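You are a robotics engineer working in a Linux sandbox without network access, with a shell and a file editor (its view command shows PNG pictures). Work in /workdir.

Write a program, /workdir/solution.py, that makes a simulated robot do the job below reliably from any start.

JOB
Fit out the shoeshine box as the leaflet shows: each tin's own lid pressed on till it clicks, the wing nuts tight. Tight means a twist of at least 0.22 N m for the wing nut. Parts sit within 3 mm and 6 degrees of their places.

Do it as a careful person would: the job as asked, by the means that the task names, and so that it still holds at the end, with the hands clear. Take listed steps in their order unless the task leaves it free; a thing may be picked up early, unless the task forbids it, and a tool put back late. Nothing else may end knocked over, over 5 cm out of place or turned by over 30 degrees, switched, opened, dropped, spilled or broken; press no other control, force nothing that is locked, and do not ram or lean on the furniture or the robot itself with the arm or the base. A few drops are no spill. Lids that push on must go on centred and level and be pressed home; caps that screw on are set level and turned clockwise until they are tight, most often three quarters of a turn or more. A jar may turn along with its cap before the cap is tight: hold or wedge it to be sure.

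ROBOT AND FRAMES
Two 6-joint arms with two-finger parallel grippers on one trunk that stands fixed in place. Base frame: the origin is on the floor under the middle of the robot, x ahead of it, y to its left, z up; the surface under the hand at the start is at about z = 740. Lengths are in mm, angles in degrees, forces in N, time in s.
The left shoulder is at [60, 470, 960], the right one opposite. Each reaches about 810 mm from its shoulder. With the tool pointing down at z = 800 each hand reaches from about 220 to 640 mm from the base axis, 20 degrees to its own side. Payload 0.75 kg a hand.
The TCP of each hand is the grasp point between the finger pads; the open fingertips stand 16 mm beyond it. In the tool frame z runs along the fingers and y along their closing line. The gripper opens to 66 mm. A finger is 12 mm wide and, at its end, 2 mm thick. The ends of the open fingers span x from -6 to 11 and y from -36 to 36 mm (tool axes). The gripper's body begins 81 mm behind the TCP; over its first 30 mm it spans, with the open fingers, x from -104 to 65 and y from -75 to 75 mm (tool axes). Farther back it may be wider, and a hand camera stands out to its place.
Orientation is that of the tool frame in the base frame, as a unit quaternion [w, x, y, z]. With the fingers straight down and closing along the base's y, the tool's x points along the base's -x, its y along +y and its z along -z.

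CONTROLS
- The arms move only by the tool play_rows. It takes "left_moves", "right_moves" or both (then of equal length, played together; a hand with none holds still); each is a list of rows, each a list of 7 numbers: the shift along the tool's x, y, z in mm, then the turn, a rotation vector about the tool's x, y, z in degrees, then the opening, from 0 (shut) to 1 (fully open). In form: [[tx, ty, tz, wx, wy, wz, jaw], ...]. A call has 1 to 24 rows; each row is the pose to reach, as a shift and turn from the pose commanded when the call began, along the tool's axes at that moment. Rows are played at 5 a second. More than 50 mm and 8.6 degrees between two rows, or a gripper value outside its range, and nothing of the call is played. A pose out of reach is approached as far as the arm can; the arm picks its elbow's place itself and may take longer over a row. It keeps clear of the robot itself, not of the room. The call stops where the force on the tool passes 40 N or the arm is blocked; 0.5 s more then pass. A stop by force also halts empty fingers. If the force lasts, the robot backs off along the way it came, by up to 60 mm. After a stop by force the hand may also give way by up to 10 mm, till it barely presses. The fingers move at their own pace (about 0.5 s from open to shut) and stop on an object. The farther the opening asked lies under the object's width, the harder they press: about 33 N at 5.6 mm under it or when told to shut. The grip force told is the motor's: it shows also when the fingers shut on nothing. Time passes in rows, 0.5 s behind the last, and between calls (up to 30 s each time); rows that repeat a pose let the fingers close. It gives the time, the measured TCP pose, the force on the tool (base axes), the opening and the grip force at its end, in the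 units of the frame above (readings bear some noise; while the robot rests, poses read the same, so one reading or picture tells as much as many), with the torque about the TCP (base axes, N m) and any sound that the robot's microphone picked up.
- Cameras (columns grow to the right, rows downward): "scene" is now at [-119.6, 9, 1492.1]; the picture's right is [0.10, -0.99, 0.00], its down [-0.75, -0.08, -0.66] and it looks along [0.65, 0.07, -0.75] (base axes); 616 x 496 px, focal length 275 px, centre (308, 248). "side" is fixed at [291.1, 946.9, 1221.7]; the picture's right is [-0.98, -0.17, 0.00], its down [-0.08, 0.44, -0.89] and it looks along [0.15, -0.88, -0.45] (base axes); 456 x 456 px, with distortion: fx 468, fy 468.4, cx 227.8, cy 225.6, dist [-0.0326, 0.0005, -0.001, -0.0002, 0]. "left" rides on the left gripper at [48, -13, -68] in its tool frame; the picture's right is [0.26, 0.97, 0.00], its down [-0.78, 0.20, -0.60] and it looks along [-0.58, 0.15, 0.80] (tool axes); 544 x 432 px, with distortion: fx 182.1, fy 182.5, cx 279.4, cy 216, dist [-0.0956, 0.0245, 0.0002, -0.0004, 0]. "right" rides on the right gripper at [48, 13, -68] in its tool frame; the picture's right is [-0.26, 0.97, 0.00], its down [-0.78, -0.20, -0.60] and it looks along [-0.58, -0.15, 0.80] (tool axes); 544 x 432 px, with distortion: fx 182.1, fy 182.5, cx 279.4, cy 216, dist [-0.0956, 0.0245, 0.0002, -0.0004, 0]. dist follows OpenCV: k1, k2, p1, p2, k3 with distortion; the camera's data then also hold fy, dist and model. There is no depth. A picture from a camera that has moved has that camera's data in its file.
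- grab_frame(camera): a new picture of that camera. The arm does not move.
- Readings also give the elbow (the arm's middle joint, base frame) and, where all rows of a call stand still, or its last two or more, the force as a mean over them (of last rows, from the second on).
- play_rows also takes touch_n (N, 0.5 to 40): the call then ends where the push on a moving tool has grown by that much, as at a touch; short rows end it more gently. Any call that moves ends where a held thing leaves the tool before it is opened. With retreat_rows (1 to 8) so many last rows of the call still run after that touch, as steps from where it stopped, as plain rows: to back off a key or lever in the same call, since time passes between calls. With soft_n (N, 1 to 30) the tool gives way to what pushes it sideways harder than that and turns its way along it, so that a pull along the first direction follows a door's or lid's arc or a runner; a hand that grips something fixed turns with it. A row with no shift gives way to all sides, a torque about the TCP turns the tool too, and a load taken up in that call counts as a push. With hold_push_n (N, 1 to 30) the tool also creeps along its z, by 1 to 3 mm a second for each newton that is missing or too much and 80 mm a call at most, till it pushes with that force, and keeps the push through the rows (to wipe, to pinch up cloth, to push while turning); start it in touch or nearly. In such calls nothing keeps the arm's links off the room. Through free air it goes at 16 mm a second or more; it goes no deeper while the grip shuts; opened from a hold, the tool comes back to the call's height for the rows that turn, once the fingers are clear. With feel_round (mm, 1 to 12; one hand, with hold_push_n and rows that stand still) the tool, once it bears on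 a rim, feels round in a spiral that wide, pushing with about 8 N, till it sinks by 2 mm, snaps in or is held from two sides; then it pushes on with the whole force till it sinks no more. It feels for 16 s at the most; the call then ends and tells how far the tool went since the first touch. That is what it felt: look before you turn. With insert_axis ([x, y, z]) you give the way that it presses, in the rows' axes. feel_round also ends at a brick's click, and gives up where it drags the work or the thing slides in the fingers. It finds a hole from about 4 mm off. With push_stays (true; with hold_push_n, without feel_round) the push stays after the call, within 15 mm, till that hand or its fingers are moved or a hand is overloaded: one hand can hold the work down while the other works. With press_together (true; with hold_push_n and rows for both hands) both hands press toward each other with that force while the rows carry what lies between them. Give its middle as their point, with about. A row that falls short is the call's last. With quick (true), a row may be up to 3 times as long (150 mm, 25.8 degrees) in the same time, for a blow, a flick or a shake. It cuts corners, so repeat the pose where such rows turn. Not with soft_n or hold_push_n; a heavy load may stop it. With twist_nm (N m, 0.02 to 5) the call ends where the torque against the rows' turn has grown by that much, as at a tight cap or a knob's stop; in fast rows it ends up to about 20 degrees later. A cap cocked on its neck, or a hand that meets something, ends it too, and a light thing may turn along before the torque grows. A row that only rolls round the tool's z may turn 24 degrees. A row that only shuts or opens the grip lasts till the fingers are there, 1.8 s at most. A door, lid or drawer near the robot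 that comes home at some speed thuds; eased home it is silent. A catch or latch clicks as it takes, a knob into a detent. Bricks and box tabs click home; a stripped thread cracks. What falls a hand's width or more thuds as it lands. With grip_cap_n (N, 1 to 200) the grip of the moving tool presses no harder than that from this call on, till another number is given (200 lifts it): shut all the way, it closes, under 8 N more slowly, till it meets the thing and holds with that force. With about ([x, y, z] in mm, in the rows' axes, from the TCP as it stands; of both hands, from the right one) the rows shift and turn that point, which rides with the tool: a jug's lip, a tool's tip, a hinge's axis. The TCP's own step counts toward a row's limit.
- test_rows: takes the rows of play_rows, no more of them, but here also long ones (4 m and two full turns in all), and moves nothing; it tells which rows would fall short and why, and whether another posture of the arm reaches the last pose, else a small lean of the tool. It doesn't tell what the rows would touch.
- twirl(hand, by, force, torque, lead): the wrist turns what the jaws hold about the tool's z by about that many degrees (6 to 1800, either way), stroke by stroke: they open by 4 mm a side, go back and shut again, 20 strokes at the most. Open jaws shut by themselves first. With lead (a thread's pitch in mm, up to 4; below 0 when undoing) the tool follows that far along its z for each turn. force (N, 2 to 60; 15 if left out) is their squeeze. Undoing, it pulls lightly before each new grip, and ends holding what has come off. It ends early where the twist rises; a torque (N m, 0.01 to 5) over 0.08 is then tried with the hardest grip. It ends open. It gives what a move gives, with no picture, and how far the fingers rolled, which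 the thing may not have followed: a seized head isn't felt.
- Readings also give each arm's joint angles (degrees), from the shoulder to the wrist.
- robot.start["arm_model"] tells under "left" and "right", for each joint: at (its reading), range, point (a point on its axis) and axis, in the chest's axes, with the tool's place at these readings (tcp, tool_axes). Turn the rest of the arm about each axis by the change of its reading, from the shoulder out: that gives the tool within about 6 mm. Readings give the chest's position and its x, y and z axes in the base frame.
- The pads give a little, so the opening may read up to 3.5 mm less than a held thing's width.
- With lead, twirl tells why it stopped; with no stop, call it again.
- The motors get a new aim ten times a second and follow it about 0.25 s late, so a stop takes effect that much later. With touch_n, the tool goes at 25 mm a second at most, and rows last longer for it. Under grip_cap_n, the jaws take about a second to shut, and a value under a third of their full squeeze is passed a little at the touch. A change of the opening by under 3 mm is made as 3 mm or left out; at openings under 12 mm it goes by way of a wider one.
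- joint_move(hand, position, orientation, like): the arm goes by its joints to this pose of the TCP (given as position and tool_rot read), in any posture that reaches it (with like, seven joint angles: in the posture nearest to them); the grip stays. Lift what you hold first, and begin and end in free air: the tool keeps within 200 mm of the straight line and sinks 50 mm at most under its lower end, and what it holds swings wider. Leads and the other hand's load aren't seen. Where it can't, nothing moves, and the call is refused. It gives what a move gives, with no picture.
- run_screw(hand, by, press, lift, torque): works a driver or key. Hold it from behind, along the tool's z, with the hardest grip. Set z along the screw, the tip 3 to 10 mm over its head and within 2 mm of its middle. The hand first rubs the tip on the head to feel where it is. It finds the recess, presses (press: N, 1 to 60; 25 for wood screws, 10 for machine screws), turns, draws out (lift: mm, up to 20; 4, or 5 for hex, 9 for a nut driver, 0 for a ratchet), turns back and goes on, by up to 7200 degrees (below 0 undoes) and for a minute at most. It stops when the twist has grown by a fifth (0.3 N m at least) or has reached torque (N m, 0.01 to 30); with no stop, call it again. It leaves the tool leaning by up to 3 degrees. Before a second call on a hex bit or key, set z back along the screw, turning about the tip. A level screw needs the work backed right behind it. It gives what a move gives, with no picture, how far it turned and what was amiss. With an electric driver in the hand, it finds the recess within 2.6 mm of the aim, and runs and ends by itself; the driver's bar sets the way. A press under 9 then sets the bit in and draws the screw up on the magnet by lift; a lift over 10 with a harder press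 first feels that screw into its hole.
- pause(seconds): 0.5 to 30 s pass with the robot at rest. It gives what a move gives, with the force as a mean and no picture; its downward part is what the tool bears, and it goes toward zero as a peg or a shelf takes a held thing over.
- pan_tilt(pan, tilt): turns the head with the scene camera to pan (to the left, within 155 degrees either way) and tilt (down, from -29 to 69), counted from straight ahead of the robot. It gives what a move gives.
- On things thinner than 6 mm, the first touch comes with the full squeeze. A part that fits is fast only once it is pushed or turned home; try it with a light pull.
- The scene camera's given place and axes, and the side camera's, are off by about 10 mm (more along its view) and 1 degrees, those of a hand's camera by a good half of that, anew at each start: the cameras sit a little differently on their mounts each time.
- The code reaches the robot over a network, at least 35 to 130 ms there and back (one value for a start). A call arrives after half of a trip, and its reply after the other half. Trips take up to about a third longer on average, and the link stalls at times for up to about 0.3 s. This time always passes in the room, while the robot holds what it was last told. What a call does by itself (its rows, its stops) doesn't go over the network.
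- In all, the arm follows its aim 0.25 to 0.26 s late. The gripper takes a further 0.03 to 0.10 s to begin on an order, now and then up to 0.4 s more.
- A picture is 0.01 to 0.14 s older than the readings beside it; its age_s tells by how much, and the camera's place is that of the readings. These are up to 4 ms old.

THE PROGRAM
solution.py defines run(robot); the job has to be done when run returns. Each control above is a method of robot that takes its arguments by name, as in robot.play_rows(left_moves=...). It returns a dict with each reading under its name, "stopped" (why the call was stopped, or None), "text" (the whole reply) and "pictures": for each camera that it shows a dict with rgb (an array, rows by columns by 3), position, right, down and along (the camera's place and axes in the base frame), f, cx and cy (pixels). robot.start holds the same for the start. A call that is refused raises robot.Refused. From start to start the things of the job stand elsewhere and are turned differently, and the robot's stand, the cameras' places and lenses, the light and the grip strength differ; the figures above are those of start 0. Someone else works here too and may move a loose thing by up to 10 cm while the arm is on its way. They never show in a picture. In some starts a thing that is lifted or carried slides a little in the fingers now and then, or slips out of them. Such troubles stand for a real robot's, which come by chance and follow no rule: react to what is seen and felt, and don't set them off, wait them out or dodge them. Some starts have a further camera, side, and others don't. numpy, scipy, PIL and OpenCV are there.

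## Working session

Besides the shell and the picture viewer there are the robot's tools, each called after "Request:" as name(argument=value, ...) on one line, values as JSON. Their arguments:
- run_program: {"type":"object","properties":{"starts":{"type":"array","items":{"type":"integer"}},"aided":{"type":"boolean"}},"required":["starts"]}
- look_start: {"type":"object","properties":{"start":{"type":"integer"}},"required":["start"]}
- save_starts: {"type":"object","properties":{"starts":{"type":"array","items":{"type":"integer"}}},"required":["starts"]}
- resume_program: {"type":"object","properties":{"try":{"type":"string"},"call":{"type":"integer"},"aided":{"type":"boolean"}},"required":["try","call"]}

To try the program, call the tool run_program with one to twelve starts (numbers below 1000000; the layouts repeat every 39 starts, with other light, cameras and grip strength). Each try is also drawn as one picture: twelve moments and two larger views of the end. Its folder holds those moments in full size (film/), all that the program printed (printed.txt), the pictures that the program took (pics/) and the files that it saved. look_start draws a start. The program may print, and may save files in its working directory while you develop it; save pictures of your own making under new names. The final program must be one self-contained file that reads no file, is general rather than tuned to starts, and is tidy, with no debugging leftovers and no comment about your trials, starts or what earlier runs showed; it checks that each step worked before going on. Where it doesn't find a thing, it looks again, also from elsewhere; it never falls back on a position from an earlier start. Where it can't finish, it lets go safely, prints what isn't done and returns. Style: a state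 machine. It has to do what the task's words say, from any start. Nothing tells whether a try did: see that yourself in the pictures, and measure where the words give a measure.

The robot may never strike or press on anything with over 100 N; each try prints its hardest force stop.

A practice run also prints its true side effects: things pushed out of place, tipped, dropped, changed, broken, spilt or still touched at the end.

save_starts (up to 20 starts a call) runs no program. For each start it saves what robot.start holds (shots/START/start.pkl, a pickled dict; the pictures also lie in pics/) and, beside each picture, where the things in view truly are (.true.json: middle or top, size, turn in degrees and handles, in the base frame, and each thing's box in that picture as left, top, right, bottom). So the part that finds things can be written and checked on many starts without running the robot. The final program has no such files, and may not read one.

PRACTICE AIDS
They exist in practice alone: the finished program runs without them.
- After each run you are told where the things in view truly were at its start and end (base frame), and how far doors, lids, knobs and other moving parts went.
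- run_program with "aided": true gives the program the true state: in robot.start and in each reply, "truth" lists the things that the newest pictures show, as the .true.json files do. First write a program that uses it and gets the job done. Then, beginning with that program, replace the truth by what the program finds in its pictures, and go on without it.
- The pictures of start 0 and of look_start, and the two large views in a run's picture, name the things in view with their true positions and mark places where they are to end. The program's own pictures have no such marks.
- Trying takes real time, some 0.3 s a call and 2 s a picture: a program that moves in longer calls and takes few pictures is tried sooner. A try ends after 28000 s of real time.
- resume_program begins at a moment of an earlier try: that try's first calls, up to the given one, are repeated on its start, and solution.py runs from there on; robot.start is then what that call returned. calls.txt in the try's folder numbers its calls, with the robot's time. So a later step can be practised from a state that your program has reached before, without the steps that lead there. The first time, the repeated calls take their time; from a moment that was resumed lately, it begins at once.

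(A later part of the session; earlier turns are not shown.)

View /workdir/tmp/ends072.png

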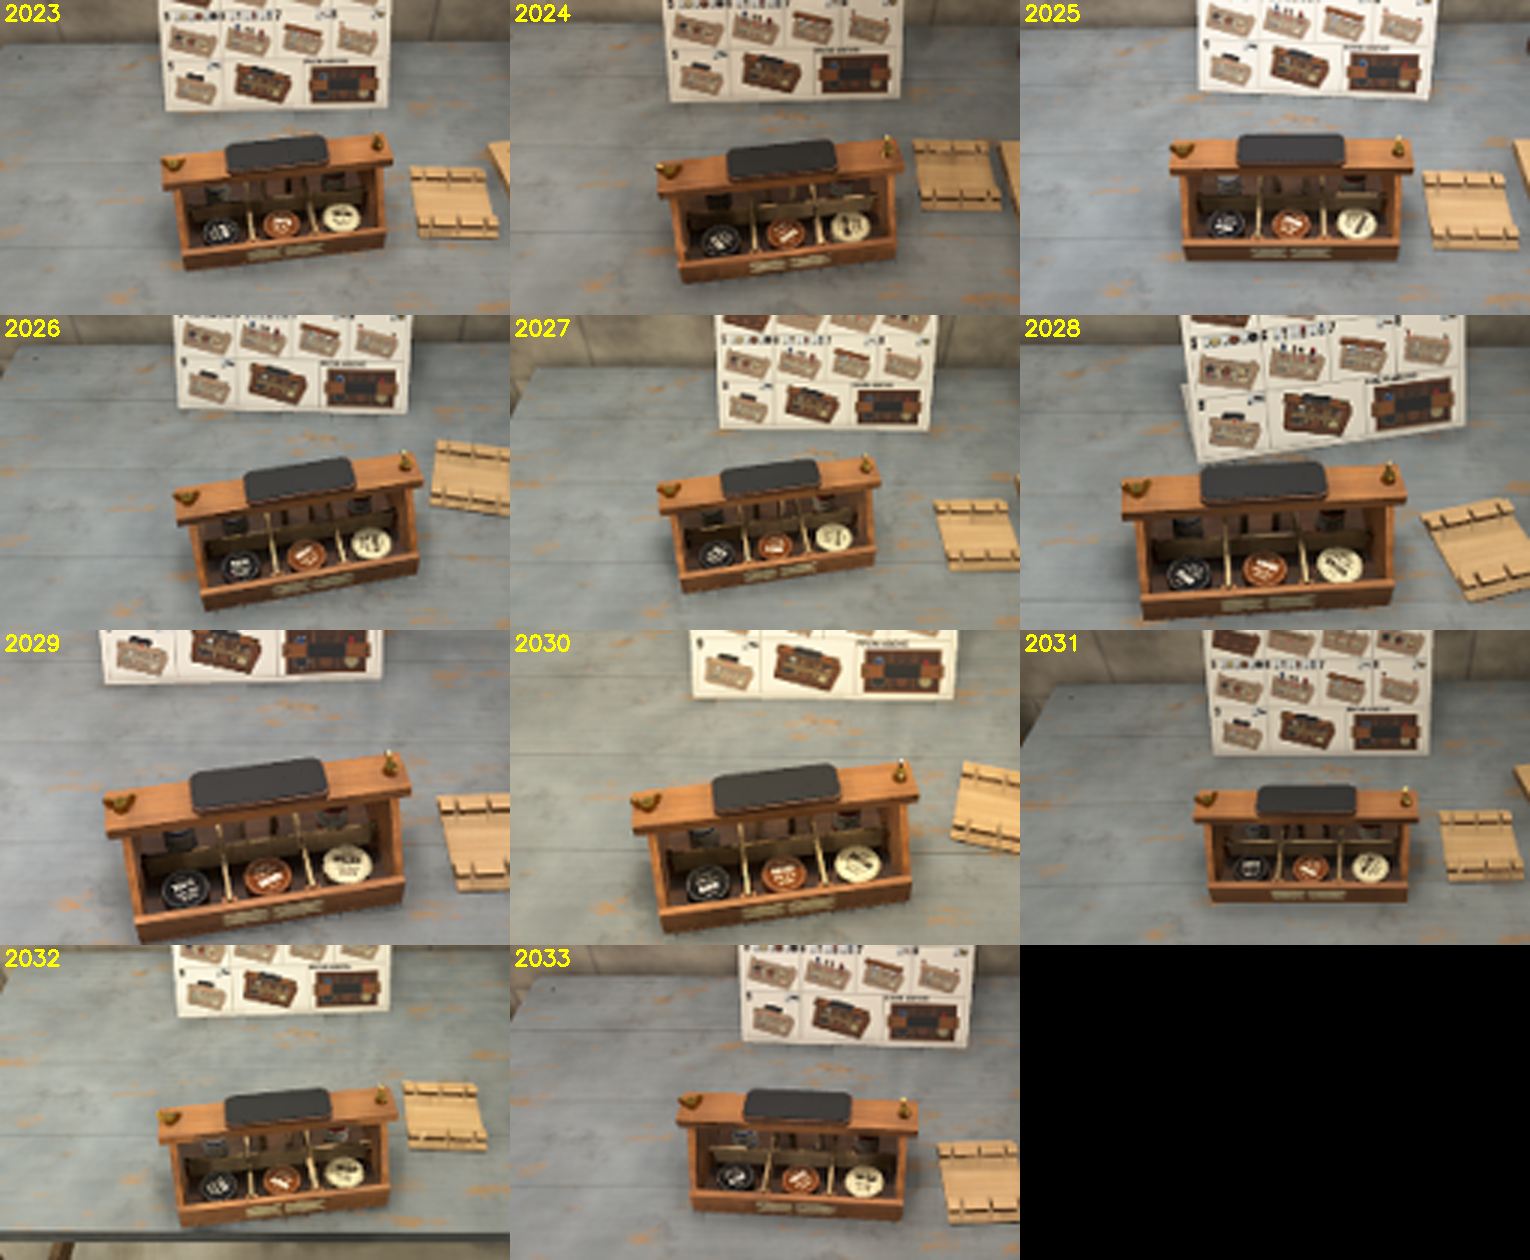

